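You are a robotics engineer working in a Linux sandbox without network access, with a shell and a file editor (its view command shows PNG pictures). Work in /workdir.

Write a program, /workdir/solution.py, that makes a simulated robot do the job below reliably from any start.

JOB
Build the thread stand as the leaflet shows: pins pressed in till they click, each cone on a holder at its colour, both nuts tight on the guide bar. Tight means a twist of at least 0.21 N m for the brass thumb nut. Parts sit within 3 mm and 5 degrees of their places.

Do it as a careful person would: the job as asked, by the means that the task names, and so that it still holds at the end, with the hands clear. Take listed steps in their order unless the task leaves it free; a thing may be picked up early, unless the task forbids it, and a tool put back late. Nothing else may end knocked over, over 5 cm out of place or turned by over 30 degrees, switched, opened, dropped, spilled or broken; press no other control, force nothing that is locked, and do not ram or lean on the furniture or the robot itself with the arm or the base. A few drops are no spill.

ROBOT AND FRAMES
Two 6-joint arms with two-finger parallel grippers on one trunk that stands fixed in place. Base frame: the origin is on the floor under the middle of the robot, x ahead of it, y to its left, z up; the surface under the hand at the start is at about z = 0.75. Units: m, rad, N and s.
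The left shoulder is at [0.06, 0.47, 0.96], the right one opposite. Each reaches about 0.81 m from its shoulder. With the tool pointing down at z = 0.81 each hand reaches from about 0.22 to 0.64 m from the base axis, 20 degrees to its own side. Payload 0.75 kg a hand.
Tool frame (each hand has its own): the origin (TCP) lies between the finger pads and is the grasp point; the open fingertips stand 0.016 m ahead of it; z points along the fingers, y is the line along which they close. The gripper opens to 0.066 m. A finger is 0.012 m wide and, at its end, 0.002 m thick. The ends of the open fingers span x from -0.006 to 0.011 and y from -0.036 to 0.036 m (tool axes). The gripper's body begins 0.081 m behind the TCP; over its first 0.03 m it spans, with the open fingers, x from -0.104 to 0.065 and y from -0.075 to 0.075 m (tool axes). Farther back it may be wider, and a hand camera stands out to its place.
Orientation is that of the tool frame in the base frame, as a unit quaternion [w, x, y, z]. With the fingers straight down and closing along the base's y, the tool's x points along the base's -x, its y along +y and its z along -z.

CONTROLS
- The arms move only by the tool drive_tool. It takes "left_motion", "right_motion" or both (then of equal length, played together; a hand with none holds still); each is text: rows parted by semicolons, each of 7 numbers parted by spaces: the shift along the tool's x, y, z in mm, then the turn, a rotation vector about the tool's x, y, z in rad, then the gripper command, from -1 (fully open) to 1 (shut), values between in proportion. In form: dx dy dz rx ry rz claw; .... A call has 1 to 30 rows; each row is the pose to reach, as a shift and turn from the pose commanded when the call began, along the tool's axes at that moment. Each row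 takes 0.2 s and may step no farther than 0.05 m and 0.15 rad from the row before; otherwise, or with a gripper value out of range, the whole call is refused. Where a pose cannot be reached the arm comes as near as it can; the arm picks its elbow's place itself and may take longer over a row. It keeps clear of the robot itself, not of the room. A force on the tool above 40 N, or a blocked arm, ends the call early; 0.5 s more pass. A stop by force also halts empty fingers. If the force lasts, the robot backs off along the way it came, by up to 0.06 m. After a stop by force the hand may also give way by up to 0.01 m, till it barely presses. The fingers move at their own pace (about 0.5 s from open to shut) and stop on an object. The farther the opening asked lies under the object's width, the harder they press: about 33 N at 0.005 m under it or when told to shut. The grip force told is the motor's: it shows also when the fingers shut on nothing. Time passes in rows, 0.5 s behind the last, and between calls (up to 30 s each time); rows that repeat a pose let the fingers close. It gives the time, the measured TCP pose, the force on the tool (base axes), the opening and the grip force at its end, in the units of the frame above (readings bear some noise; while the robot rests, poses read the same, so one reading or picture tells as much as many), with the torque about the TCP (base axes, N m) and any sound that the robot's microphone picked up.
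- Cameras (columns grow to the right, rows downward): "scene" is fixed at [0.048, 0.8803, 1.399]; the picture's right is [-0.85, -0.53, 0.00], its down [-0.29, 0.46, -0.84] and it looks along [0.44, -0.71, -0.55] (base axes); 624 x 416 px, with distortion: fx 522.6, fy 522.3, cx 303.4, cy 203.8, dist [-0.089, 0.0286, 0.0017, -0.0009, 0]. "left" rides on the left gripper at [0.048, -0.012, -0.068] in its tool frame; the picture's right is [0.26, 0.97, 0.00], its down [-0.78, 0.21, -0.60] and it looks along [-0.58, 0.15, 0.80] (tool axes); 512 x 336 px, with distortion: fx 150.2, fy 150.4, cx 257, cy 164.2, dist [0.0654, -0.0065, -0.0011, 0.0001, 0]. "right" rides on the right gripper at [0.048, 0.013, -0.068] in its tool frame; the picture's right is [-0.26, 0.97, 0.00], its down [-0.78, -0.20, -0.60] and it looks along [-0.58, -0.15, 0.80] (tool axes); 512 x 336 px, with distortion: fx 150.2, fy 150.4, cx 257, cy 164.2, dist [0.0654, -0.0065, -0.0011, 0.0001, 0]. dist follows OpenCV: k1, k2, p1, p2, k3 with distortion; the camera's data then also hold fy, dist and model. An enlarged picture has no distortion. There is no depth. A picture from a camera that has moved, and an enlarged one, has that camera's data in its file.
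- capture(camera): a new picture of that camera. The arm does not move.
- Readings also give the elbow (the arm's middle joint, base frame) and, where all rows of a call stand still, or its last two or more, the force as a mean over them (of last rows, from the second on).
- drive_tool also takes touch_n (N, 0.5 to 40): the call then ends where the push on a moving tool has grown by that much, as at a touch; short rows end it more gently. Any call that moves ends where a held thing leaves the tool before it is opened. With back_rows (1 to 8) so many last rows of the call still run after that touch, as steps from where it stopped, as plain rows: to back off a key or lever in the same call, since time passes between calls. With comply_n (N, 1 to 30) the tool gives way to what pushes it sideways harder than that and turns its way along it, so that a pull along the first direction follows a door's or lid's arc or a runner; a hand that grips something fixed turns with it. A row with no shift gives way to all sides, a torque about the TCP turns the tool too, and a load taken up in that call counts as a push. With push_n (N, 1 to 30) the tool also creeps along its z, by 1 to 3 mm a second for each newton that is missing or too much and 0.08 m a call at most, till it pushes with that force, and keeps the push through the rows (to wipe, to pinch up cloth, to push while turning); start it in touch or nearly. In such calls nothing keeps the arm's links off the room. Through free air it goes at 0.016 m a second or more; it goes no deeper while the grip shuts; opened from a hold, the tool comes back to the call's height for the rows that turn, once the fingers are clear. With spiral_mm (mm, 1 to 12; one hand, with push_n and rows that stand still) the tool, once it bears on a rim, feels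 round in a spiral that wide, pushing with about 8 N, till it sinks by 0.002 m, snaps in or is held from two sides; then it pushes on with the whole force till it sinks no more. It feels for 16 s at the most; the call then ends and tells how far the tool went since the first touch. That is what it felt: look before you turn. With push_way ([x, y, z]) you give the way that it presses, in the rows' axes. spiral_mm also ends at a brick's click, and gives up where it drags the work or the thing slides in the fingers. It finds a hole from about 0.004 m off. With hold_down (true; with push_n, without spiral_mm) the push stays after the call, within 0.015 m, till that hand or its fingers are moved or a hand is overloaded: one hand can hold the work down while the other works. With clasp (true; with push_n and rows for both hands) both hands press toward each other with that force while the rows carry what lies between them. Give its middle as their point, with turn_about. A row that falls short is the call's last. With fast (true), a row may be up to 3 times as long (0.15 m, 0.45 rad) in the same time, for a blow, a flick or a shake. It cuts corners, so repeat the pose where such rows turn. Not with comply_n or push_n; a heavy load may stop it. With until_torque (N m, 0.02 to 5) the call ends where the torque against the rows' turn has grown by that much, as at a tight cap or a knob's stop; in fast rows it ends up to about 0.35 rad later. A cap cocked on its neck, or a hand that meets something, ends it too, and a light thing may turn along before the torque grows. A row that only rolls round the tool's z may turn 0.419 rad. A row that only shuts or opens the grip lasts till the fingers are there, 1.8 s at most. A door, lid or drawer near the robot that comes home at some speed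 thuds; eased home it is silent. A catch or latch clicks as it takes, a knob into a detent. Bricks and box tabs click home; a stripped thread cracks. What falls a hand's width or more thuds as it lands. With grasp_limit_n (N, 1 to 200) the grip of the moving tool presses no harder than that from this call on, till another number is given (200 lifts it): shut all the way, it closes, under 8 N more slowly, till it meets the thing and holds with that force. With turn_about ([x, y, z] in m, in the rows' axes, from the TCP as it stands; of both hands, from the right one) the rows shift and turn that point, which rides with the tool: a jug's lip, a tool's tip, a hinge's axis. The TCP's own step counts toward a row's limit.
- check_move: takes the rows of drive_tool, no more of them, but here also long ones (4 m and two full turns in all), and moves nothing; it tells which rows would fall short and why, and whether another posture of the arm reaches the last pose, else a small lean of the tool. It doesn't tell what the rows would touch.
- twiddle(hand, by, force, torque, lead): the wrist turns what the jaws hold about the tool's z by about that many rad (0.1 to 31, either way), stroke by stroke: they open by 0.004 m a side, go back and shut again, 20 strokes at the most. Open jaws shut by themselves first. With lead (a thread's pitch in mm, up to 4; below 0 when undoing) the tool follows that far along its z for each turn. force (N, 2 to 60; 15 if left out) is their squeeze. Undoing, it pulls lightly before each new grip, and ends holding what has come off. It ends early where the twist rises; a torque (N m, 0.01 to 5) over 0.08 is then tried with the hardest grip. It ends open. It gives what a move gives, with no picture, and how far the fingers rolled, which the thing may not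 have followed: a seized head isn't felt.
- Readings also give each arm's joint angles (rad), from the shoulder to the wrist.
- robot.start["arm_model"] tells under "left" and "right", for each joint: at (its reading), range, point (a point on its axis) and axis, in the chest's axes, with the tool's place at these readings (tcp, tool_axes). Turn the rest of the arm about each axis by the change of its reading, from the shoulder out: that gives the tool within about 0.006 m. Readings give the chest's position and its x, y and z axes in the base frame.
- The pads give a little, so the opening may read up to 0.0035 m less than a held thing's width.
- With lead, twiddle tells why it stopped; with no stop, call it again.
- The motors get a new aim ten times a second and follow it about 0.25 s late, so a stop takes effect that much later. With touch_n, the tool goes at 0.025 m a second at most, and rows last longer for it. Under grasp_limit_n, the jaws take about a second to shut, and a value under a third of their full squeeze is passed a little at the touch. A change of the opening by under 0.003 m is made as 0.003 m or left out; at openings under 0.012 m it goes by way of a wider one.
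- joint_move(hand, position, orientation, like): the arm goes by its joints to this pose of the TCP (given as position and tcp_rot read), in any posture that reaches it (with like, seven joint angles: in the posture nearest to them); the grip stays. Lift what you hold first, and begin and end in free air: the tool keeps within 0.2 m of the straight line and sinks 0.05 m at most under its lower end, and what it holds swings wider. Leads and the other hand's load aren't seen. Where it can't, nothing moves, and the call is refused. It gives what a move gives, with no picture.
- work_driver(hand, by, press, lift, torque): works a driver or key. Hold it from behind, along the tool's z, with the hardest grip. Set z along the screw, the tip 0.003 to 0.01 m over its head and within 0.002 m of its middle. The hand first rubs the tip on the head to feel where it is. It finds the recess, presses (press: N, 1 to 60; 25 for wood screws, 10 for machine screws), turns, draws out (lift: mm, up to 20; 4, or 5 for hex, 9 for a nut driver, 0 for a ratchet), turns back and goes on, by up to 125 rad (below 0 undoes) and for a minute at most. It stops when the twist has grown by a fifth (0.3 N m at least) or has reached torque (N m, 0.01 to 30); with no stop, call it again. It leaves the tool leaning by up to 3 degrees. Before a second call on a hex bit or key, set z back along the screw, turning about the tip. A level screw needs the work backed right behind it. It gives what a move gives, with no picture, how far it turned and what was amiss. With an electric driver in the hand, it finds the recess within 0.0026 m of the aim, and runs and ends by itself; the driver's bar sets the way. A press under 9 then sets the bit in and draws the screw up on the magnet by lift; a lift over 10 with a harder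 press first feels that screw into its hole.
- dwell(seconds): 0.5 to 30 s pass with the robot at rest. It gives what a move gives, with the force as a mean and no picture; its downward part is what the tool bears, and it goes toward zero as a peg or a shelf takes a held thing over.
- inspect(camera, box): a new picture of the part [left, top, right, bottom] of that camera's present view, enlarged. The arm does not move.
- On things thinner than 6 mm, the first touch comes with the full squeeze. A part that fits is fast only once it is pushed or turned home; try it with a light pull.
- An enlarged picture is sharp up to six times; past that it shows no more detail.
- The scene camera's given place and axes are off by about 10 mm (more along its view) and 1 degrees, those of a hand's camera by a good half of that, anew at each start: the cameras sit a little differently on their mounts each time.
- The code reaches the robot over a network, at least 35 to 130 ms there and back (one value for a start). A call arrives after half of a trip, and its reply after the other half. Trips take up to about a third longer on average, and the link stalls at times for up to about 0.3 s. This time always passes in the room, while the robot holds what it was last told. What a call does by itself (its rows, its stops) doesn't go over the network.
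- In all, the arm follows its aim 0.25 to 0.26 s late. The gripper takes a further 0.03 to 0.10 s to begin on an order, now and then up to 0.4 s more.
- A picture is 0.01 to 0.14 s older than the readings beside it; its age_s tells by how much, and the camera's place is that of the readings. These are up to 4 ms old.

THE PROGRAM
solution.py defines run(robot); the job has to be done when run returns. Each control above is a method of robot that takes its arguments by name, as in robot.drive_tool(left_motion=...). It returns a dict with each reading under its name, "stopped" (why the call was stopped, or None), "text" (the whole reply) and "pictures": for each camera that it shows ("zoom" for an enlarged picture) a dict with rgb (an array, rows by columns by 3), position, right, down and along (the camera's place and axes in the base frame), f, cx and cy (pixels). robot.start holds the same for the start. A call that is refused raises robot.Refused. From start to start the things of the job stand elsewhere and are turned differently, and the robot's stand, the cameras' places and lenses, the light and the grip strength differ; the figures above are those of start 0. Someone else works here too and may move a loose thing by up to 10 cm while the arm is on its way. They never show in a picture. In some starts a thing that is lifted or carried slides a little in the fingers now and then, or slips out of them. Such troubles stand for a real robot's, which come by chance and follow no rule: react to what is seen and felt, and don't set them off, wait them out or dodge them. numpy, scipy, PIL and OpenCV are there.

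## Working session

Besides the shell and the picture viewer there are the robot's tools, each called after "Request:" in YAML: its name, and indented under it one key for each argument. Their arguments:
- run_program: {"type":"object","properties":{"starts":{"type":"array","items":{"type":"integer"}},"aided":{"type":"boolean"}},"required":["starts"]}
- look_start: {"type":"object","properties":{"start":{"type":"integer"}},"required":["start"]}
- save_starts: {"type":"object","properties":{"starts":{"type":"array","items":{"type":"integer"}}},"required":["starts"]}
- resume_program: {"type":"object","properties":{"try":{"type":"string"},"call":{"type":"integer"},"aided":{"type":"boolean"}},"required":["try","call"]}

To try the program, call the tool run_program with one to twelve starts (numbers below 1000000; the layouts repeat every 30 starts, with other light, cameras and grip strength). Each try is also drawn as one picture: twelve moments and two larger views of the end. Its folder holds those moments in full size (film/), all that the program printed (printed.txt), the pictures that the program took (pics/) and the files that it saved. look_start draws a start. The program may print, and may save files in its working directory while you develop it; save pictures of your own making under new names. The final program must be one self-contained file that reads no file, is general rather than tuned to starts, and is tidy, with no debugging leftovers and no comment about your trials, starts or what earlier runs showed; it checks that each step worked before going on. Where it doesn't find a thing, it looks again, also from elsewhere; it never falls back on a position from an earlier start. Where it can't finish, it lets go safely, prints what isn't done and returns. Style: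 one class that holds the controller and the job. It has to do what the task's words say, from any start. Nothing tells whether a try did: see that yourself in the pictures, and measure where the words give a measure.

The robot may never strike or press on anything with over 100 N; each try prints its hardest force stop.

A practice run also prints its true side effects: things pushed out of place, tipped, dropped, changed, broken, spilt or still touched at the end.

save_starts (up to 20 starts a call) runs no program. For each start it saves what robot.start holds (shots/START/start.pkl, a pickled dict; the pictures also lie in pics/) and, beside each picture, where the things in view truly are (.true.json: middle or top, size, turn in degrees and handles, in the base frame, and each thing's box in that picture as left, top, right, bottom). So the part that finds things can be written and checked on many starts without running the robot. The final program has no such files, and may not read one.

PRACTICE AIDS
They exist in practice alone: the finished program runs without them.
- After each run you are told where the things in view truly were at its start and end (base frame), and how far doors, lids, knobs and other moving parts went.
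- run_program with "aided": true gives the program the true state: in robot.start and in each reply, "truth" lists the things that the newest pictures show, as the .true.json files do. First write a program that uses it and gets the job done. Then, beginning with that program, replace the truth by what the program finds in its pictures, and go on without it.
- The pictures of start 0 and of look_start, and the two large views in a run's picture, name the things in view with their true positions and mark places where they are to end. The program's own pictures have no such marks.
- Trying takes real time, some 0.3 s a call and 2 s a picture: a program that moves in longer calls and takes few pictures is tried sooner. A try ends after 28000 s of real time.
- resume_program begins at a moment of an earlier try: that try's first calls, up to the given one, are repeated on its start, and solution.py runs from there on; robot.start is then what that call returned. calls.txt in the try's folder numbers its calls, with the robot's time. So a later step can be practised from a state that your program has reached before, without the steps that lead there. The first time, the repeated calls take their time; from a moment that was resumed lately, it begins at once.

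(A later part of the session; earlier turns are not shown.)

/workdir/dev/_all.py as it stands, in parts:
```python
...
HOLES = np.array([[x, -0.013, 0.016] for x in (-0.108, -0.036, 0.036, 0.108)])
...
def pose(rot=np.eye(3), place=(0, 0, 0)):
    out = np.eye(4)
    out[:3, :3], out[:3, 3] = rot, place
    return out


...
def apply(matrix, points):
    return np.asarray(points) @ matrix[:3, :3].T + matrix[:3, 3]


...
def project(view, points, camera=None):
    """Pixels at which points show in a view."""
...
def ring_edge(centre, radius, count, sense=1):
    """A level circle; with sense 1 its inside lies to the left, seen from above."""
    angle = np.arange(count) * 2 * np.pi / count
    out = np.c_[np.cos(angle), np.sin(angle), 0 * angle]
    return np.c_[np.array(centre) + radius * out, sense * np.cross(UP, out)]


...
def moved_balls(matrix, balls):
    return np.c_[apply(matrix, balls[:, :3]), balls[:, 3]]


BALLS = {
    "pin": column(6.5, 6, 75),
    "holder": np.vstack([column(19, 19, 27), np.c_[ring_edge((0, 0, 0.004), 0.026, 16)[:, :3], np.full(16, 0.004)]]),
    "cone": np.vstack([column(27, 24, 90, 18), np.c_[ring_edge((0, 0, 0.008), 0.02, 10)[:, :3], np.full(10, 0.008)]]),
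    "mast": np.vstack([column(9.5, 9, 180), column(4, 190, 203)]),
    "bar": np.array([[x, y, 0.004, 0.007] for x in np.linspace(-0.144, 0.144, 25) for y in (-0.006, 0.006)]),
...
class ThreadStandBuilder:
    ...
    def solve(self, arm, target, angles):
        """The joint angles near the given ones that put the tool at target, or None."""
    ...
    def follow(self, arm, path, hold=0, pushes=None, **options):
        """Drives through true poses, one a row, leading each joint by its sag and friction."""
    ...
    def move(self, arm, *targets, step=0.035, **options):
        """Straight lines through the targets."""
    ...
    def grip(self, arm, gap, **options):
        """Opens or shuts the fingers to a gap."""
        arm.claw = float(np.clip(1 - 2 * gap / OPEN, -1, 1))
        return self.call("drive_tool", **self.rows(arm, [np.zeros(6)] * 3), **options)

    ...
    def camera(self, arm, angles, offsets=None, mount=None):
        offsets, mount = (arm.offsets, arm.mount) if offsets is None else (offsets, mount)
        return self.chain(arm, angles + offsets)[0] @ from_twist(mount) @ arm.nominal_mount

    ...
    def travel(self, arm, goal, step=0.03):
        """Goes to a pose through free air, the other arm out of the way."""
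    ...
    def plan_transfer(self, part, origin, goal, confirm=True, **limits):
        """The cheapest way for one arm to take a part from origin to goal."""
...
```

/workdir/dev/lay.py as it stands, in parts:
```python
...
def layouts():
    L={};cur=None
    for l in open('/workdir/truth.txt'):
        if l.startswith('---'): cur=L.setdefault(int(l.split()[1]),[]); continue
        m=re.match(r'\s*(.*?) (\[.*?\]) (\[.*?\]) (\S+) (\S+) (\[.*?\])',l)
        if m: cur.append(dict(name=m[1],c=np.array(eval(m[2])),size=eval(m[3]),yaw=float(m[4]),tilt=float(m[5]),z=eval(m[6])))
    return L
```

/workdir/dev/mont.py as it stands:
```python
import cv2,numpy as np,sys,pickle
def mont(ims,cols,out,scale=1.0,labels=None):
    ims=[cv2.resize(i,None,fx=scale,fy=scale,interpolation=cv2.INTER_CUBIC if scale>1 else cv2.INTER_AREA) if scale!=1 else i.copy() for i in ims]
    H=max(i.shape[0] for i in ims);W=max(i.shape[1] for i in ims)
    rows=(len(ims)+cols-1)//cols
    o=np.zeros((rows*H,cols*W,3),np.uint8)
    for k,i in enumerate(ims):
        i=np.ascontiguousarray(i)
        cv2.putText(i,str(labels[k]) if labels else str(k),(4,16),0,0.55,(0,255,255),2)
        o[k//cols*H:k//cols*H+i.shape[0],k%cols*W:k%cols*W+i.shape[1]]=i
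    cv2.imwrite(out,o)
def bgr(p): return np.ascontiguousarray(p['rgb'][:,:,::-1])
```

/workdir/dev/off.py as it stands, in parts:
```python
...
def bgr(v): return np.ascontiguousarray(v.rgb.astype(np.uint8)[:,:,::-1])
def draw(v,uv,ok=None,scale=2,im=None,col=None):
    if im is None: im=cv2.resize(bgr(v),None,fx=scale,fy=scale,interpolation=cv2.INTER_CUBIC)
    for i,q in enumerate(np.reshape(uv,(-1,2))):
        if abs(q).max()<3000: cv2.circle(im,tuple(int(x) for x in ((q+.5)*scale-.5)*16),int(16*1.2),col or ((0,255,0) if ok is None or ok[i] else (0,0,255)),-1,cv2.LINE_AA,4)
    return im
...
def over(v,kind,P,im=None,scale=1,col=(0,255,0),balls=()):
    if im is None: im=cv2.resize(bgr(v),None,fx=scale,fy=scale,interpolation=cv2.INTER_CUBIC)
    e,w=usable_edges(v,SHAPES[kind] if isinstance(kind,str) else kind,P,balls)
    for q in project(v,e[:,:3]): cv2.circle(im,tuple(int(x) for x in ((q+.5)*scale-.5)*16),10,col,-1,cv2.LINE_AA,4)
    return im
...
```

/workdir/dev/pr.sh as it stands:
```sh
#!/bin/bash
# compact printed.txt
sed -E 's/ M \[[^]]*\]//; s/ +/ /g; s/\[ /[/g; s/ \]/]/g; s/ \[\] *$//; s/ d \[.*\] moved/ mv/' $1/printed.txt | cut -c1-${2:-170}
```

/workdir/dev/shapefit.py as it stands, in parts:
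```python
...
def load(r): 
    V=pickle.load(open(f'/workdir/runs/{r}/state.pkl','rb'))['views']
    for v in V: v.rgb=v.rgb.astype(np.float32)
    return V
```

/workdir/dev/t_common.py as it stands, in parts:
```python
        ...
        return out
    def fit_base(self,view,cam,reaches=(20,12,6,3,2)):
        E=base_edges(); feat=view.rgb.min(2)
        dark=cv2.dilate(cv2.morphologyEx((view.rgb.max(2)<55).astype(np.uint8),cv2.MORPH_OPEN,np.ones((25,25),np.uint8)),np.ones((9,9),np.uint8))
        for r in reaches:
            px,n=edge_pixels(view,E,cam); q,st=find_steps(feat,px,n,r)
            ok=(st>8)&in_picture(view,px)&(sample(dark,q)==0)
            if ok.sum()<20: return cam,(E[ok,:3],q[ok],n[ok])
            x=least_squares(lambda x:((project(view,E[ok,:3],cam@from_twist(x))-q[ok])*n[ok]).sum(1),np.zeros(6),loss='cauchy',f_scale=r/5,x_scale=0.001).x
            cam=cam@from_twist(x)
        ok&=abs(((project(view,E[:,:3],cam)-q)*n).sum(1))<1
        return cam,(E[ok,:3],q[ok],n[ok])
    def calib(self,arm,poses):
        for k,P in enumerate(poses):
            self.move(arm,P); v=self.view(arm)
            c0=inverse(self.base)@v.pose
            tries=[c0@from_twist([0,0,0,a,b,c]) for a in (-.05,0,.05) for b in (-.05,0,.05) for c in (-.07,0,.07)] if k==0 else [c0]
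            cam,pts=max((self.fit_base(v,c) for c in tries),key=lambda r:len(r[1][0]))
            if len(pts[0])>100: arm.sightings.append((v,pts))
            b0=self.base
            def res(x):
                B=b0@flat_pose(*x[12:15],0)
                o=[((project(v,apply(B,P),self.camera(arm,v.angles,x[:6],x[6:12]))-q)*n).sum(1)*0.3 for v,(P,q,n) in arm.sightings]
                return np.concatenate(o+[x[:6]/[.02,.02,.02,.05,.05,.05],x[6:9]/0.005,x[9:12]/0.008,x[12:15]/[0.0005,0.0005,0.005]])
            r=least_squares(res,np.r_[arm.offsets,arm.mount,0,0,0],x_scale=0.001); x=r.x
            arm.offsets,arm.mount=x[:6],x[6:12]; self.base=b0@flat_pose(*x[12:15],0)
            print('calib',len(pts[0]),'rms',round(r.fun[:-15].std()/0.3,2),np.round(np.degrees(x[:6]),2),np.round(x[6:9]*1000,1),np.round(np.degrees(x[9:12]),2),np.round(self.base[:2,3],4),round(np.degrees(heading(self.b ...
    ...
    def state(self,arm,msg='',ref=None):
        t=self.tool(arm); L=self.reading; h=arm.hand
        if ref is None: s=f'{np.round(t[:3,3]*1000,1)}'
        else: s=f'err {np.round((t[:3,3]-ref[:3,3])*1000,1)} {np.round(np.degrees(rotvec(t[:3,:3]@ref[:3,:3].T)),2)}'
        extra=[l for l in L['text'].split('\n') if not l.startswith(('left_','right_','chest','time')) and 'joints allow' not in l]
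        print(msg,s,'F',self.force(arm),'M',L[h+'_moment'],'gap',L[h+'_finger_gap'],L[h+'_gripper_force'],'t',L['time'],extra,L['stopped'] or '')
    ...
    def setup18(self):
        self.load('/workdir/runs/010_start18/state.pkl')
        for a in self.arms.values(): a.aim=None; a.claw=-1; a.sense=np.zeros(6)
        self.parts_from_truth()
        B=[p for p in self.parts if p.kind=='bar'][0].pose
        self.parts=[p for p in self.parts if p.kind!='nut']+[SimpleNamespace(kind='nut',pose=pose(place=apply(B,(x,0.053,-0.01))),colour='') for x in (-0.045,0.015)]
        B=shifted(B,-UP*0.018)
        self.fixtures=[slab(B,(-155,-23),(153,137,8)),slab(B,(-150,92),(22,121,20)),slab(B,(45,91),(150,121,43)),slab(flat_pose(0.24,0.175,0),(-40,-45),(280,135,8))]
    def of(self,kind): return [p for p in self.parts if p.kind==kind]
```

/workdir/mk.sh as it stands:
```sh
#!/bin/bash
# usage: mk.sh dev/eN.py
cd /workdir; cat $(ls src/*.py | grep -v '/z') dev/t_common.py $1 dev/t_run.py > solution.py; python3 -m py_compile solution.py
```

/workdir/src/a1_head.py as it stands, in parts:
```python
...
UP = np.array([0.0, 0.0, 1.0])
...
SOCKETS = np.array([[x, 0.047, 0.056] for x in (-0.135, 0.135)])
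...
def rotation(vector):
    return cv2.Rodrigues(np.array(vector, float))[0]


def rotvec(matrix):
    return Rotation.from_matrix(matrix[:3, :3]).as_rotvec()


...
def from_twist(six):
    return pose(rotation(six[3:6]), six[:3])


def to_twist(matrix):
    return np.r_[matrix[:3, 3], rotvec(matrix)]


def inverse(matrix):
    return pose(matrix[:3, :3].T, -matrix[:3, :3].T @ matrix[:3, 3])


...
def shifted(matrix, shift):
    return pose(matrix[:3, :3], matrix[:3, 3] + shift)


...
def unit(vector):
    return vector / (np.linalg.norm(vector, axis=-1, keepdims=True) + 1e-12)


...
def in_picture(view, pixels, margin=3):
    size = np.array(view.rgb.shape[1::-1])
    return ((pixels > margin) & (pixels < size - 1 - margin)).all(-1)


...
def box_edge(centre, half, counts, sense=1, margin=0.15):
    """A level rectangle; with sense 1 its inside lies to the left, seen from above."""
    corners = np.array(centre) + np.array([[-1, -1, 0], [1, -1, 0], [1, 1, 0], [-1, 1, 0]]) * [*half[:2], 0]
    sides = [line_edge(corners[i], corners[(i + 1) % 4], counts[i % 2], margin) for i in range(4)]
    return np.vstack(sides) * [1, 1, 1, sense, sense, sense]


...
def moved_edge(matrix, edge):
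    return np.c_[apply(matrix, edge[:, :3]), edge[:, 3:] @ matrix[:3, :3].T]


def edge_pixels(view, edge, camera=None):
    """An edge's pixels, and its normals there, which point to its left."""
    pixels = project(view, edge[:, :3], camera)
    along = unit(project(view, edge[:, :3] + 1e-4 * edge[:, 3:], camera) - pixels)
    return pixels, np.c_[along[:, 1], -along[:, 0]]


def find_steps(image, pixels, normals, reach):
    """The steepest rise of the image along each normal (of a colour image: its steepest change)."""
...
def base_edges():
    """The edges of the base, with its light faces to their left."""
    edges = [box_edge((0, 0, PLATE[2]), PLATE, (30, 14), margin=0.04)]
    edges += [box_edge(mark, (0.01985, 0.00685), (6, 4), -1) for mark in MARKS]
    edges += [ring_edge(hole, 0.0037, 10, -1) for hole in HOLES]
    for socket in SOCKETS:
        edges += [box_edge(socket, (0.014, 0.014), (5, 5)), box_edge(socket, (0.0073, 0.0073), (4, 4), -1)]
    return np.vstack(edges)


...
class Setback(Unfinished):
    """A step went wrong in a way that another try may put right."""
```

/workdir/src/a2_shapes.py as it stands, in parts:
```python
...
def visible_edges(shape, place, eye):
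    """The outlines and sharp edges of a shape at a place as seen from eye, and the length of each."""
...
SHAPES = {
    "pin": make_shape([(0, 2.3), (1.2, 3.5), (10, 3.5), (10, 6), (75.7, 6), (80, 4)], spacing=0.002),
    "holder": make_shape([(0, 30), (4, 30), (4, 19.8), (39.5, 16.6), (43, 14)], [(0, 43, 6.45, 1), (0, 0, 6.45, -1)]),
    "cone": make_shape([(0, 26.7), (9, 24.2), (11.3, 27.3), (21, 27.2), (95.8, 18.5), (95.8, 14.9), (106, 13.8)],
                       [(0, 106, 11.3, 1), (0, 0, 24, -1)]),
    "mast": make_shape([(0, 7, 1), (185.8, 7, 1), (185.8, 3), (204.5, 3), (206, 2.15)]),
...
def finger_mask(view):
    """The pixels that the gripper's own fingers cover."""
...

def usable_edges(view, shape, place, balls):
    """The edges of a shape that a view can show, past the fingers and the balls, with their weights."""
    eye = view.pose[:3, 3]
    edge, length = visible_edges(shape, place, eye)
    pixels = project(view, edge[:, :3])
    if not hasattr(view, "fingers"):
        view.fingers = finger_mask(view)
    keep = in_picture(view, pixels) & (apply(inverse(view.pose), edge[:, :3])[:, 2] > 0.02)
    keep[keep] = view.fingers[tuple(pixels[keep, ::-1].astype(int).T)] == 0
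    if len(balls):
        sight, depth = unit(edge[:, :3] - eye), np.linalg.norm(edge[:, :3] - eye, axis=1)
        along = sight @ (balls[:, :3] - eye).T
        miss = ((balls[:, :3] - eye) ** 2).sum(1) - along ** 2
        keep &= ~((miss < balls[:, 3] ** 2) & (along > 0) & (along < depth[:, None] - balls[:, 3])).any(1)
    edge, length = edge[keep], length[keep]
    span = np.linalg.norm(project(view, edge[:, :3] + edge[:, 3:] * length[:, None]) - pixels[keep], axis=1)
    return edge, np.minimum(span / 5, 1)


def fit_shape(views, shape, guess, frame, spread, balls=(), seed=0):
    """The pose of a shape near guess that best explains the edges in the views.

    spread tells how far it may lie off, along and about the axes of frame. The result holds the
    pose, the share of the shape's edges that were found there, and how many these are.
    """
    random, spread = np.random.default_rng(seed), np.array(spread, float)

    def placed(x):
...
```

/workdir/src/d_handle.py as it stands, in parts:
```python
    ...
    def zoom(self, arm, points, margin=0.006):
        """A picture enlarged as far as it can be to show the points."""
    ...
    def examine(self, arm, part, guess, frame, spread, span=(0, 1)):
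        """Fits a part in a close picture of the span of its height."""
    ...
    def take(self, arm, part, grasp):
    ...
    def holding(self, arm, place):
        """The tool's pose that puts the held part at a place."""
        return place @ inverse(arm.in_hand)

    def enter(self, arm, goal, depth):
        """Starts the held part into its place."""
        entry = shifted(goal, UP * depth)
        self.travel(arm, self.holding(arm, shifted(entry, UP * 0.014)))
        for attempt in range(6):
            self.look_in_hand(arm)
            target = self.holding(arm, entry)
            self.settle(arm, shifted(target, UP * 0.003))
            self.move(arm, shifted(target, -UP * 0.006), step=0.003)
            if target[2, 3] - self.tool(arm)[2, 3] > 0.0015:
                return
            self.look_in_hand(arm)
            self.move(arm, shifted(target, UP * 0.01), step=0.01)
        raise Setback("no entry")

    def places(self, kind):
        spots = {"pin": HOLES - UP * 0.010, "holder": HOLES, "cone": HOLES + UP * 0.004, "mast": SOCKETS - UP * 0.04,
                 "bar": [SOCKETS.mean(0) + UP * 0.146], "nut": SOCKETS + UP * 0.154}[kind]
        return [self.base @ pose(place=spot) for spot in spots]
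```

```bash
cd /workdir && cat > dev/f5.py <<'E'
import sys; sys.path.insert(0,'/workdir/dev')
from off import *
d=pickle.load(open(sys.argv[1]+'/state.pkl','rb')); V=d['views']; B=d['base']
ims=[]; idx=eval(sys.argv[2])
for i in idx:
    v=V[i]; tip=v.fit[5].pose[:3,3]
    H=apply(B,HOLES); h=H[np.linalg.norm(H-tip,axis=1).argmin()]
    im=cv2.resize(bgr(v),None,fx=4,fy=4,interpolation=cv2.INTER_CUBIC)
    over(v,'pin',v.fit[5].pose,im,4)
    draw(v,project(v,ring_edge(h,0.0037,16)[:,:3]),scale=4,im=im,col=(0,0,255))
    c=(project(v,h)*4).astype(int); im=cv2.copyMakeBorder(im,200,200,200,200,0)[c[1]+20:c[1]+320,c[0]+50:c[0]+350]
    ims.append(im)
mont(ims,4,'/workdir/v/a.png',1,[str(i) for i in idx]); print(V[idx[0]].rgb.shape,V[idx[0]].f)
E
python3 dev/f5.py runs/020_start18 '[19,20,21,22,24,26,28,30,2,7,12,13]'
```

```text
(333, 512, 3) 350.2
```

View /workdir/v/a.png

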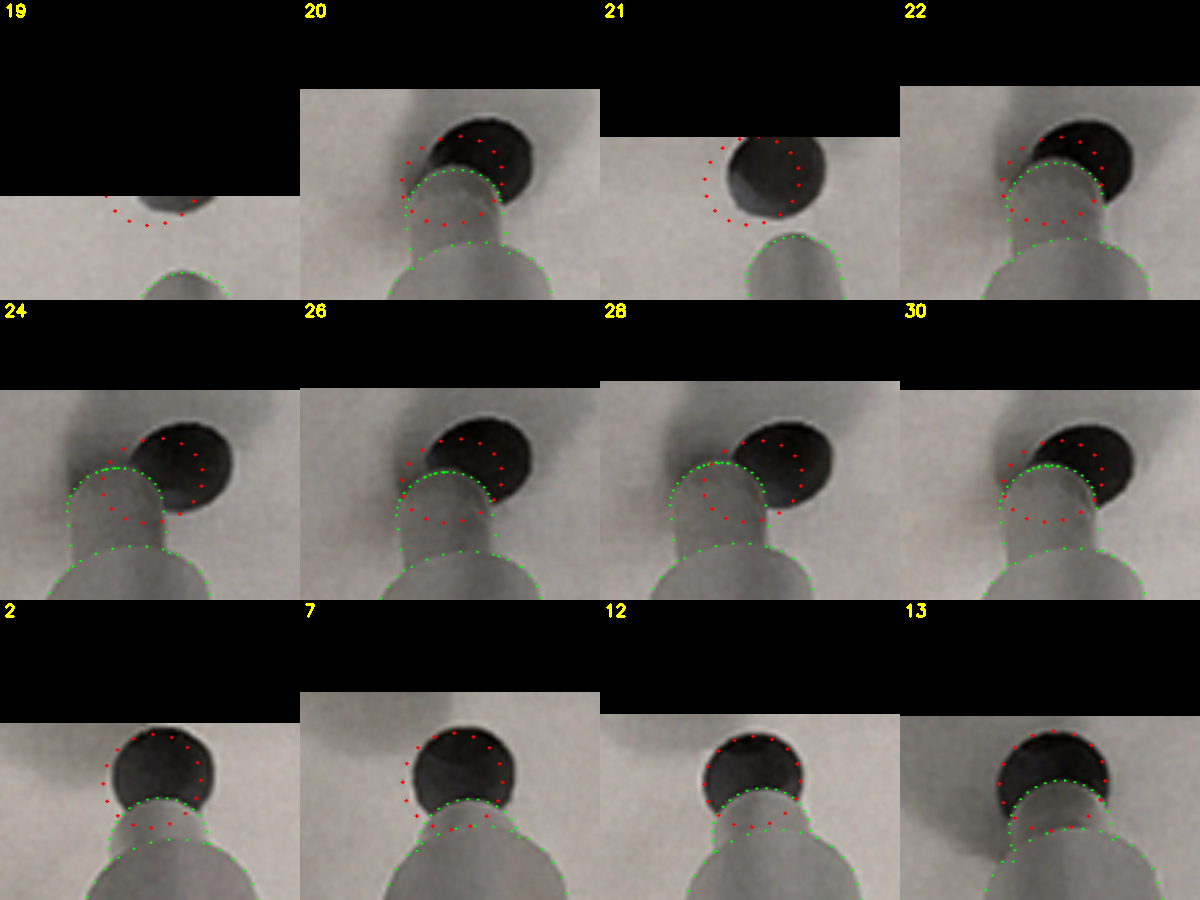

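```bash
cd /workdir && python3 - <<'E'
s=open('src/a2_shapes.py').read()
old=s[s.index("def usable_edges"):s.index("def fit_shape")]
new='''def unhidden(view, points, balls):
    """Which points a view shows, past the fingers and the balls."""
    eye, pixels = view.pose[:3, 3], project(view, points)
    if not hasattr(view, "fingers"):
        view.fingers = finger_mask(view)
    keep = in_picture(view, pixels) & (apply(inverse(view.pose), points)[:, 2] > 0.02)
    keep[keep] = view.fingers[tuple(pixels[keep, ::-1].astype(int).T)] == 0
    if len(balls):
        sight, depth = unit(points - eye), np.linalg.norm(points - eye, axis=1)
        along = sight @ (balls[:, :3] - eye).T
        miss = ((balls[:, :3] - eye) ** 2).sum(1) - along ** 2
        keep &= ~((miss < balls[:, 3] ** 2) & (along > 0) & (along < depth[:, None] - balls[:, 3])).any(1)
    return keep


def usable_edges(view, shape, place, balls):
    """The edges of a shape that a view can show, with their weights."""
    edge, length = visible_edges(shape, place, view.pose[:3, 3])
    keep = unhidden(view, edge[:, :3], balls)
    edge, length = edge[keep], length[keep]
    ends = [project(view, edge[:, :3] + t * edge[:, 3:] * length[:, None]) for t in (0, 1)]
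    return edge, np.minimum(np.linalg.norm(ends[1] - ends[0], axis=1) / 5, 1)


def fit_base(view, guess, frame, spread, reaches, balls=()):
    """The pose of the base near guess that fits a view, and the edge points that were found."""
    light, spread, x = view.rgb.min(2), np.array(spread, float), np.zeros(6)

    def placed(x):
        return frame @ from_twist(x * spread) @ inverse(frame) @ guess

    for reach in reaches:
        edge = BASE_EDGES[unhidden(view, apply(placed(x), BASE_EDGES[:, :3]), balls)]
        if len(edge) < 4:
            return SimpleNamespace(pose=guess, count=0, share=0.0)
        pixels, normals = edge_pixels(view, moved_edge(placed(x), edge))
        found, strength = find_steps(light, pixels, normals, reach)
        miss, step = ((found - pixels) * normals).sum(1), np.zeros(6)
        slope = np.stack([((project(view, apply(placed(x + d), edge[:, :3])) - pixels) * normals).sum(1) / 0.01
                          for d in 0.01 * np.eye(6)], 1)
        for width in reach * np.geomspace(1, 0.25, 7):
            trust = (strength > 6) / (1 + ((miss - slope @ step) / width) ** 2) ** 2
            step = np.linalg.solve(slope.T @ (slope * trust[:, None]) + np.eye(6), slope.T @ (trust * miss) - x)
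        x = x + step
    good = (strength > 6) & (np.abs(miss - slope @ step) < 0.5 * reach)
    return SimpleNamespace(pose=placed(x), count=good.sum(), share=good.mean(), points=edge[good, :3],
                           pixels=found[good], normals=normals[good])


'''
s=s.replace(old,new)
open('src/a2_shapes.py','w').write(s)
s=open('src/a1_head.py').read()
s=s.replace("ring_edge(hole, 0.0037, 10, -1)","ring_edge(hole, 0.0036, 16, -1)").replace("(0.014, 0.014), (5, 5)), box_edge(socket, (0.0073, 0.0073), (4, 4), -1)]\n    return np.vstack(edges)\n","(0.014, 0.014), (7, 7)), box_edge(socket, (0.0073, 0.0073), (5, 5), -1)]\n    return np.vstack(edges)\n\n\nBASE_EDGES = base_edges()\n")
open('src/a1_head.py','w').write(s)

s=open('src/d_handle.py').read()
old=s[s.index("    def enter("):s.index("    def places")]
new='''    def screens(self, arm, but=()):
        """The balls that hide things from a hand's camera."""
        balls = self.balls([arm.held, *but])
        if arm.held is not None:
            balls = np.vstack([balls, moved_balls(self.tool(arm) @ arm.in_hand, BALLS[arm.held.kind])])
        return balls

    def see_base(self, arm, near):
        """Takes the base to be where this camera sees it now."""
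        view = self.view(arm)
        fit = fit_base(view, self.base, pose(place=near), (0.003, 0.003, 0.002, 0.012, 0.012, 0.02),
                       (10, 6, 4, 2, 2), self.screens(arm))
        print("   base", fit.count, round(fit.share, 2), np.round(to_twist(inverse(pose(place=near)) @ fit.pose @ inverse(self.base) @ pose(place=near)) * [1000, 1000, 1000, 57, 57, 57], 1))
        if fit.count > 40:
            self.base = fit.pose
        return fit

    def see_foot(self, arm, mouth):
        """Measures the held part's foot and the base round a mouth in one close picture."""
        tool, shape = self.tool(arm), SHAPES[arm.held.kind]
        spot = apply(self.base, mouth)
        foot = tool @ arm.in_hand
        view = self.zoom(arm, np.array([spot, *apply(foot, [(0, 0, 0), (0, 0, 0.04)])]), 0.018)
        fit = fit_shape([view], shape, foot, tool, (0.0015, 0.0007, 0.0015, 0.02, 0.03, 0.02), self.balls([arm.held]))
        if fit.share > 0.45:
            arm.in_hand = inverse(tool) @ fit.pose
        fit = fit_base(view, self.base, pose(place=spot), (0.001, 0.001, 0, 0, 0, 0.005), (8, 4, 3), self.screens(arm))
        print("   near", fit.count, round(fit.share, 2), np.round(1000 * (apply(fit.pose, mouth) - spot), 2))
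        if fit.count > 5:
            self.base = fit.pose
        return view

    def enter(self, arm, mouth, turn, sink, pecks=25):
        """Starts the held part into an opening of the base."""
        local = pose(rotation(UP * turn), mouth)
        self.travel(arm, self.holding(arm, shifted(self.base @ local, UP * 0.014)))
        self.see_base(arm, apply(self.base, mouth))
        self.see_foot(arm, mouth)
        self.move(arm, self.holding(arm, shifted(self.base @ local, UP * 0.008)))
        self.see_foot(arm, mouth)
        lead = np.zeros(3)
        for attempt in range(pecks):
            target = self.holding(arm, self.base @ local)
            aim = shifted(target, lead)
            here = self.tool(arm)
            heights = (0.005, 0.004, 0.003, 0.002, 0.001, 0, -0.001, -0.002, -0.003)
            self.follow(arm, [shifted(here, UP * (aim[2, 3] + 0.004 - here[2, 3]))] + [shifted(aim, UP * h) for h in heights], pushes=[0] * 8 + [1, 2])
            sunk = target[2, 3] - self.tool(arm)[2, 3]
            self.state(arm, "peck", target)
            view = self.see_foot(arm, mouth)
            foot, spot, eye = self.tool(arm) @ arm.in_hand, self.base @ local, view.pose[:3, 3]
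            touch = eye + (foot[:3, 3] - eye) * (spot[2, 3] - eye[2]) / (foot[2, 3] - eye[2])
            miss = touch - spot[:3, 3]
            print("  PECK", attempt, "sunk", round(sunk * 1000, 1), "miss", np.round(miss * 1000, 2), np.round(np.degrees(rotvec(foot[:3, :3] @ spot[:3, :3].T)), 1), "lead", np.round(lead * 1000, 1))
            if sunk > sink:
                return
            lead -= 0.5 * miss
        raise Setback("no entry")

'''
s=s.replace(old,new)
open('src/d_handle.py','w').write(s)
s=open('dev/t_common.py').read()
s=s.replace("def fit_base(self","def old_fit_base(self").replace("self.fit_base(","self.old_fit_base(")
open('dev/t_common.py','w').write(s)
E
cat > dev/e12.py <<'E'
VERBOSE=('fit','travel','grip')
def main(s,R,Lf):
    s.setup18()
    left=s.of('mast')
    for n in (1,0):
        goal=s.places('mast')[n]
        plans=[(s.plan_transfer(p,p.pose,goal,confirm=False),p) for p in left]; print([round(p[0].cost,1) for p in plans])
        part=min(plans,key=lambda x:x[0].cost)[1]; pl=s.plan_transfer(part,part.pose,goal); arm=pl.arm; left=[p for p in left if p is not part]
        print('MAST',n,pl.cost,arm.hand)
        s.take(arm,part,pl.grasp)
        s.enter(arm,SOCKETS[n],pl.spin,0.002)
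        for d in (0.01,0.02,0.03,0.036,0.04,0.044,0.048):
            T=s.holding(arm,s.base@pose(rotation(UP*pl.spin),SOCKETS[n]-UP*d)); s.move(arm,T,step=0.004); s.state(arm,f'depth {d}',T)
        s.move(arm,s.tool(arm)); part.pose=s.tool(arm)@arm.in_hand; s.grip(arm,0.036); arm.held=None
        s.move(arm,shifted(s.tool(arm),UP*0.08))
        s.examine(arm,part,part.pose,part.pose,(.001,.001,.003,.02,.02,.02))
E
./mk.sh dev/e12.py
```

```text
(no output)
```

Request:
run_program:
  starts: [18]
  aided: true

```text
start 18: the program ran to its end; ended at 37 s after 29 calls; force stops 0; side effects: none; picture: runs/021_start18/film.png
truly, at the start (base frame, m): thread stand base middle [0.391, -0.046, 0.778], turned -89.0 degrees; cone holder middle [0.24, 0.175, 0.779], turned -90.0 degrees; red thread cone middle [0.347, 0.267, 0.811], turned -46.0 degrees; cone holder middle [0.32, 0.175, 0.779], turned -90.0 degrees; yellow thread cone middle [0.24, 0.265, 0.811], turned -90.0 degrees; cone holder middle [0.4, 0.175, 0.779], turned -90.0 degrees; green thread cone middle [0.516, 0.321, 0.807], turned 74.0 degrees; cone holder middle [0.517, 0.168, 0.779], turned -2.0 degrees; blue thread cone middle [0.244, 0.367, 0.803], turned 16.0 degrees; square mast middle [0.323, -0.5, 0.861], turned -96.0 degrees; square mast middle [0.317, -0.563, 0.861], turned -96.0 degrees; thread guide bar middle [0.224, -0.425, 0.772], turned -96.0 degrees; spool pin middle [0.343, -0.305, 0.8], turned -96.0 degrees; spool pin middle [0.339, -0.349, 0.8], turned -96.0 degrees; spool pin middle [0.334, -0.394, 0.8], turned -96.0 degrees; spool pin middle [0.329, -0.439, 0.8], turned -96.0 degrees
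truly, at the end (base frame, m): thread stand base middle [0.391, -0.046, 0.778], turned -89.0 degrees; cone holder middle [0.24, 0.175, 0.779], turned -90.0 degrees; red thread cone middle [0.347, 0.267, 0.811], turned -46.0 degrees; cone holder middle [0.32, 0.175, 0.779], turned -90.0 degrees; yellow thread cone middle [0.24, 0.265, 0.811], turned -90.0 degrees; cone holder middle [0.4, 0.175, 0.779], turned -90.0 degrees; green thread cone middle [0.516, 0.321, 0.807], turned 74.0 degrees; cone holder middle [0.517, 0.168, 0.779], turned -2.0 degrees; blue thread cone middle [0.244, 0.367, 0.803], turned 16.0 degrees; square mast middle [0.439, -0.181, 0.869], turned 1.0 degrees; square mast middle [0.317, -0.563, 0.861], turned -96.0 degrees; thread guide bar middle [0.224, -0.425, 0.772], turned -96.0 degrees; spool pin middle [0.343, -0.305, 0.8], turned -96.0 degrees; spool pin middle [0.339, -0.349, 0.8], turned -96.0 degrees; spool pin middle [0.334, -0.394, 0.8], turned -96.0 degrees; spool pin middle [0.329, -0.439, 0.8], turned -96.0 degrees
.] err [-0.3  0.2 -2. ] [-0.23  0.1   0.11] F [0.7 0.1 1.5] M [-0.07, 0.14, -0.04] gap 0.0131 32.6 t 20.8 [] 
   base 50 0.89 [ 0.4  0.1  0.   0.1 -0.2 -0.1]
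   #2 fit mast [ 437.1 -182.   817.9] ax [0.7 0.1] yaw 1.1 sh 0.98 n 52 st 1.6 d [0.8 0.2 0.9] [0.2 0.3 0.7] moved [-1.  -0.7 -0.1]
   near 32 0.94 [0.57 0.57 0.  ]
   #3 fit mast [ 439.2 -181.2  813.5] ax [0.2 0.1] yaw -0.2 sh 1.00 n 78 st 0.8 d [0.8 0.1 0.8] [0.1 0.3 0.2] moved [-0.2 -0.2  0.1]
   near 30 0.91 [-0.04 -0.16  0.  ]
peck err [-0.5 -0.1 -4.9] [ 0.03 -0.19  0.01] F [1.3 1.3 1.6] M [-0.06, -0.01, -0.05] gap 0.0131 32.5 t 24.4 [] 
   #4 fit mast [ 440.  -180.1  801.9] ax [-0.8 -0.2] yaw 0.3 sh 0.99 n 77 st 0.8 d [0.8 0.1 0.9] [0.1 0.3 0.2] moved [0.4 0.3 0.8]
   near 24 0.69 [-0.27  0.33  0.  ]
  PECK 0 sunk 4.9 miss [-0.85  0.05  0.  ] [ 0.1 -0.6 -0. ] lead [0. 0. 0.]
depth 0.01 err [-0.2  0.3 -2. ] [-0.17  0.11  0.09] F [-4.2 -4.5 -1.9] M [-0.14, 0.1, -0.03] gap 0.0131 32.9 t 25.6 [] 
depth 0.02 err [ 0.2 -0.7 -1.1] [ 0.05  0.11 -0.37] F [-0.3  0.9  1.5] M [-0.01, 0.17, -0.02] gap 0.0131 33.5 t 27.0 [] 
depth 0.03 err [ 0.3 -0.7 -0.6] [ 0.07 -0.21 -0.28] F [1.1 1.2 4.3] M [-0.2, 0.3, -0.08] gap 0.0131 33.2 t 28.4 [] 
depth 0.036 err [ 0.9 -0.5  1.6] [ 0.22 -0.31  0.25] F [1.4 0.1 6. ] M [-0.29, 0.26, -0.07] gap 0.0131 32.9 t 29.5 [] 
depth 0.04 err [ 0.8 -0.6  1.5] [ 0.18 -0.3  -0.08] F [-1.5 -1.2  5.1] M [0.12, 0.13, -0.02] gap 0.0131 33.1 t 30.8 [] 
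depth 0.044 err [ 1.1 -0.4  5.4] [ 0.18 -0.42 -0.07] F [ 0.6 -1.2 10.3] M [-0.22, 0.34, -0.07] gap 0.0131 32.3 t 31.9 [] 
depth 0.048 err [ 2.7 -0.1  9. ] [ 0.31 -1.01 -0.16] F [-2.2 -2.6 17.5] M [-0.29, 0.32, -0.13] gap 0.0131 33.3 t 33.5 [] 
   grip [ 440.2 -180.2  911.9] F [0.52 0.19 3.96] M [-0.14, 0.13, -0.06] gap 0.0363 0.0 t 35.6 [] 
   #5 fit mast [ 444.7 -180.1  766.5] ax [-1.6 -0.3] yaw -1.6 sh 0.84 n 135 st 2.1 d [0.8 0.2 0.6] [0.1 0.3 0.4] moved [-0.2 -1.3 -0.5]
[inf]
Traceback (most recent call last):
  File "solution.py", line 1154, in run
    try: main(s,s.arms['right'],s.arms['left'])
         ~~~~^^^^^^^^^^^^^^^^^^^^^^^^^^^^^^^^^^
  File "solution.py", line 1120, in main
    part=min(plans,key=lambda x:x[0].cost)[1]; pl=s.plan_transfer(part,part.pose,goal); arm=pl.arm; left=[p for p in left if p is not part]
                                                                                            ^^^^^^
AttributeError: 'types.SimpleNamespace' object has no attribute 'arm'

wall 43.568660736083984 cpu 1.377212029 sim 37.0
```

```bash
cd /workdir && dev/pr.sh runs/021_start18 160 | grep -v 'travel left' | head -90
```

```text
[np.float64(0.4), np.float64(0.4)]
MAST 1 0.38274953508553794 right
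 travel right [0.323 -0.5 1.005] [-96. 15. 0.] err [-0.6 -0.1 0.4] [-0.41 -0.2 -0.24] F [4.5 0.9 0.] gap 0.0359 0.0 t 8.4
 #0 fit mast [324.4 -504.1 758.6] ax [-0.1 0.5] yaw -95.4 sh 0.84 n 148 st 1.4 mv [1.4 -4.1 0.6]
 grip [323.9 -503.2 908.] F [3.38 -0.06 2.77] gap 0.0131 33.1 t 12.6
 #1 fit mast [326.1 -500.7 811.8] ax [-0.2 -0.6] yaw -96.4 sh 0.98 n 114 st 1.8 mv [0.1 3. -1.3]
 travel right [0.439 -0.182 0.971] [1. 16. 0.] err [-0.3 0.2 -2.] [-0.23 0.1 0.11] F [0.7 0.1 1.5] gap 0.0131 32.6 t 20.8
 base 50 0.89 [0.4 0.1 0. 0.1 -0.2 -0.1]
 #2 fit mast [437.1 -182. 817.9] ax [0.7 0.1] yaw 1.1 sh 0.98 n 52 st 1.6 mv [-1. -0.7 -0.1]
 near 32 0.94 [0.57 0.57 0.]
 #3 fit mast [439.2 -181.2 813.5] ax [0.2 0.1] yaw -0.2 sh 1.00 n 78 st 0.8 mv [-0.2 -0.2 0.1]
 near 30 0.91 [-0.04 -0.16 0.]
peck err [-0.5 -0.1 -4.9] [0.03 -0.19 0.01] F [1.3 1.3 1.6] gap 0.0131 32.5 t 24.4
 #4 fit mast [440. -180.1 801.9] ax [-0.8 -0.2] yaw 0.3 sh 0.99 n 77 st 0.8 mv [0.4 0.3 0.8]
 near 24 0.69 [-0.27 0.33 0.]
 PECK 0 sunk 4.9 miss [-0.85 0.05 0.] [0.1 -0.6 -0.] lead [0. 0. 0.]
depth 0.01 err [-0.2 0.3 -2.] [-0.17 0.11 0.09] F [-4.2 -4.5 -1.9] gap 0.0131 32.9 t 25.6
depth 0.02 err [0.2 -0.7 -1.1] [0.05 0.11 -0.37] F [-0.3 0.9 1.5] gap 0.0131 33.5 t 27.0
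depth 0.03 err [0.3 -0.7 -0.6] [0.07 -0.21 -0.28] F [1.1 1.2 4.3] gap 0.0131 33.2 t 28.4
depth 0.036 err [0.9 -0.5 1.6] [0.22 -0.31 0.25] F [1.4 0.1 6.] gap 0.0131 32.9 t 29.5
depth 0.04 err [0.8 -0.6 1.5] [0.18 -0.3 -0.08] F [-1.5 -1.2 5.1] gap 0.0131 33.1 t 30.8
depth 0.044 err [1.1 -0.4 5.4] [0.18 -0.42 -0.07] F [0.6 -1.2 10.3] gap 0.0131 32.3 t 31.9
depth 0.048 err [2.7 -0.1 9.] [0.31 -1.01 -0.16] F [-2.2 -2.6 17.5] gap 0.0131 33.3 t 33.5
 grip [440.2 -180.2 911.9] F [0.52 0.19 3.96] gap 0.0363 0.0 t 35.6
 #5 fit mast [444.7 -180.1 766.5] ax [-1.6 -0.3] yaw -1.6 sh 0.84 n 135 st 2.1 mv [-0.2 -1.3 -0.5]
[inf]
Traceback (most recent call last):
 File "solution.py", line 1154, in run
 try: main(s,s.arms['right'],s.arms['left'])
 ~~~~^^^^^^^^^^^^^^^^^^^^^^^^^^^^^^^^^^
 File "solution.py", line 1120, in main
 part=min(plans,key=lambda x:x[0].cost)[1]; pl=s.plan_transfer(part,part.pose,goal); arm=pl.arm; left=[p for p in left if p is not part]
 ^^^^^^
AttributeError: 'types.SimpleNamespace' object has no attribute 'arm'

wall 43.568660736083984 cpu 1.377212029 sim 37.0
```

```bash
cd /workdir && cat dev/lay.py; cat dev/m3.py | head -40; python3 -c "
import sys; sys.path.insert(0,'dev')
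from lay import layouts
L=layouts(); print(L[0])"; cat shots/3/pics/000_scene.true.json | head -c 900
```

```text
import re,numpy as np
def layouts():
    L={};cur=None
    for l in open('/workdir/truth.txt'):
        if l.startswith('---'): cur=L.setdefault(int(l.split()[1]),[]); continue
        m=re.match(r'\s*(.*?) (\[.*?\]) (\[.*?\]) (\S+) (\S+) (\[.*?\])',l)
        if m: cur.append(dict(name=m[1],c=np.array(eval(m[2])),size=eval(m[3]),yaw=float(m[4]),tilt=float(m[5]),z=eval(m[6])))
    return L
from off import *
from lay import *
L=layouts(); ims=[]
for n,T in L.items():
    im=np.full((290,470,3),255,np.uint8)
    def px(p): return (int(235-(p[1])*330),int(290-(p[0]-0.0)*330))
    def poly(P,col,t=1): cv2.polylines(im,[np.array([px(p) for p in P])],True,col,t,cv2.LINE_AA)
    def rect(M,x0,x1,y0,y1,col,t=1): poly(apply(M,[[x0,y0,0],[x1,y0,0],[x1,y1,0],[x0,y1,0]]),col,t)
    for s in (1,-1): cv2.circle(im,px((0.06,s*0.47)),int(0.58*330),(200,200,255))
    cv2.line(im,px((0.18,1)),px((0.18,-1)),(200,200,200))
    H=[t for t in T if 'holder' in t['name']]
    bar=[t for t in T if 'bar' in t['name']]; pins=[t for t in T if 'pin' in t['name']]
    for t in T:
        M=flat_pose(*t['c'][:2],np.radians(t['yaw']))
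        if 'base' in t['name']:
            rect(M,-.155,.155,-.067,.067,(0,0,0),2)
            for s in SOCKETS: cv2.circle(im,px(apply(M,s)),4,(0,0,0),-1)
        elif 'bar' in t['name']: rect(M,-.15,.15,-.012,.012,(90,90,90))
        elif 'holder' in t['name']: cv2.circle(im,px(t['c']),10,(90,90,90),1 if t['tilt']<3 else 3)
        elif 'cone' in t['name']: cv2.circle(im,px(t['c']),9,dict(r=(0,0,255),y=(0,200,255),g=(0,160,0),b=(255,0,0))[t['name'][0]],-1 if t['tilt']<30 else 2)
        elif 'nut' in t['name']: cv2.circle(im,px(t['c']),4,(0,160,220),-1)
        else: cv2.circle(im,px(t['c']),2,(0,0,0),-1)
    if pins:
        p=pins[0]; M=flat_pose(*p['c'][:2],np.radians(p['yaw']))@flat_pose(0.131,-0.106,0,0); rect(M,-.155,.153,-.023,.137,(60,120,180))
    for k,h in enumerate(H):
        if abs(h['yaw']+90)<12 and h['tilt']<1 and len(H)==4 and abs(h['z'][0]-0.758)<1e-3:
            M=flat_pose(*h['c'][:2],np.radians(h['yaw']+90))@flat_pose(-0.08*k,0,0,0); rect(M,-.04,.28,-.045,.135,(60,120,180)); break
    ims.append(im[30:250])
mont(ims,4,'/workdir/v/a.png',0.85)
[{'name': 'thread stand base', 'c': array([0.552, 0.068, 0.778]), 'size': [0.31, 0.134, 0.056], 'yaw': 83.0, 'tilt': 0.0, 'z': [0.75, 0.806]}, {'name': 'cone holder', 'c': array([0.352, 0.316, 0.779]), 'size': [0.06, 0.06, 0.043], 'yaw': -89.0, 'tilt': 0.0, 'z': [0.758, 0.801]}, {'name': 'red thread cone', 'c': array([0.511, 0.408, 0.811]), 'size': [0.055, 0.055, 0.106], 'yaw': -89.0, 'tilt': 0.0, 'z': [0.758, 0.864]}, {'name': 'cone holder', 'c': array([0.432, 0.317, 0.779]), 'size': [0.06, 0.06, 0.043], 'yaw': -89.0, 'tilt': 0.0, 'z': [0.758, 0.801]}, {'name': 'yellow thread cone', 'c': array([0.351, 0.406, 0.811]), 'size': [0.055, 0.055, 0.106], 'yaw': -89.0, 'tilt': 0.0, 'z': [0.758, 0.864]}, {'name': 'cone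 holder', 'c': array([0.512, 0.318, 0.779]), 'size': [0.06, 0.06, 0.043], 'yaw': -89.0, 'tilt': 0.0, 'z': [0.758, 0.801]}, {'name': 'green thread cone', 'c': array([0.581, 0.538, 0.772]), 'size': [0.055, 0.055, 0.106], 'yaw': 10.0, 'tilt': 96.0, 'z': [0.73, 0.813]}, {'name': 'cone holder', 'c': array([0.598, 0.295, 0.779]), 'size': [0.06, 0.06, 0.043], 'yaw': 15.0, 'tilt': 0.0, 'z': [0.758, 0.801]}, {'name': 'blue thread cone', 'c': array([0.504, 0.512, 0.803]), 'size': [0.055, 0.055, 0.106], 'yaw': -177.0, 'tilt': 0.0, 'z': [0.75, 0.856]}, {'name': 'square mast', 'c': array([ 0.417, -0.32 ,  0.861]), 'size': [0.014, 0.014, 0.206], 'yaw': -91.0, 'tilt': 0.0, 'z': [0.758, 0.964]}, {'name': 'square mast', 'c': array([ 0.417, -0.384,  0.861]), 'size': [0.014, 0.014, 0.206], 'yaw': -91.0, 'tilt': 0.0, 'z': [0.758, 0.964]}, {'name': 'thread guide bar', 'c': array([ 0.312, -0.255,  0.772]), 'size': [0.3, 0.024, 0.008], 'yaw': -91.0, 'tilt': 0.0, 'z': [0.768, 0.776]}, {'name': 'spool pin', 'c': array([ 0.419, -0.124,  0.8  ]), 'size': [0.012, 0.012, 0.08], 'yaw': -91.0, 'tilt': 0.0, 'z': [0.76, 0.84]}, {'name': 'spool pin', 'c': array([ 0.419, -0.169,  0.8  ]), 'size': [0.012, 0.012, 0.08], 'yaw': -91.0, 'tilt': 0.0, 'z': [0.76, 0.84]}, {'name': 'spool pin', 'c': array([ 0.418, -0.214,  0.8  ]), 'size': [0.012, 0.012, 0.08], 'yaw': -91.0, 'tilt': 0.0, 'z': [0.76, 0.84]}, {'name': 'spool pin', 'c': array([ 0.418, -0.259,  0.8  ]), 'size': [0.012, 0.012, 0.08], 'yaw': -91.0, 'tilt': 0.0, 'z': [0.76, 0.84]}]
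{"time_s": 0.0, "things": [{"name": "thread stand base", "centre": [0.485, -0.057, 0.778], "size": [0.31, 0.134, 0.056], "yaw": -107.0, "tilt": 0, "foot_top_z": [0.75, 0.806], "box": [242, 167, 327, 246]}, {"name": "cone holder", "centre": [0.34, 0.175, 0.779], "size": [0.06, 0.06, 0.043], "yaw": -90.0, "tilt": 0, "foot_top_z": [0.758, 0.801], "box": [295, 273, 319, 298]}, {"name": "red thread cone", "centre": [0.5, 0.265, 0.811], "size": [0.055, 0.055, 0.106], "yaw": -90.0, "tilt": 0, "foot_top_z": [0.758, 0.864], "box": [216, 263, 242, 298]}, {"name": "cone holder", "centre": [0.42, 0.175, 0.779], "size": [0.06, 0.06, 0.043], "yaw": -90.0, "tilt": 0, "foot_top_z": [0.758, 0.801], "box": [266, 258, 290, 284]}, {"name": "yellow thread cone", "centre": [0.34, 0.265, 0.811], "size": [0.055, 0.055, 0.106], "yaw": -90.0, "tilt": 0, "foot_top_z": [0.758, 0.864], "box": [276, 294, 301, 330]}, 
```

```bash
cd /workdir && sed -i 's/^mont(ims,4.*/mont(ims,4,"\/workdir\/v\/a.png",0.85,[str(i) for i in range(30)])/' dev/m3.py && python3 dev/m3.py
```

```text
(no output)
```

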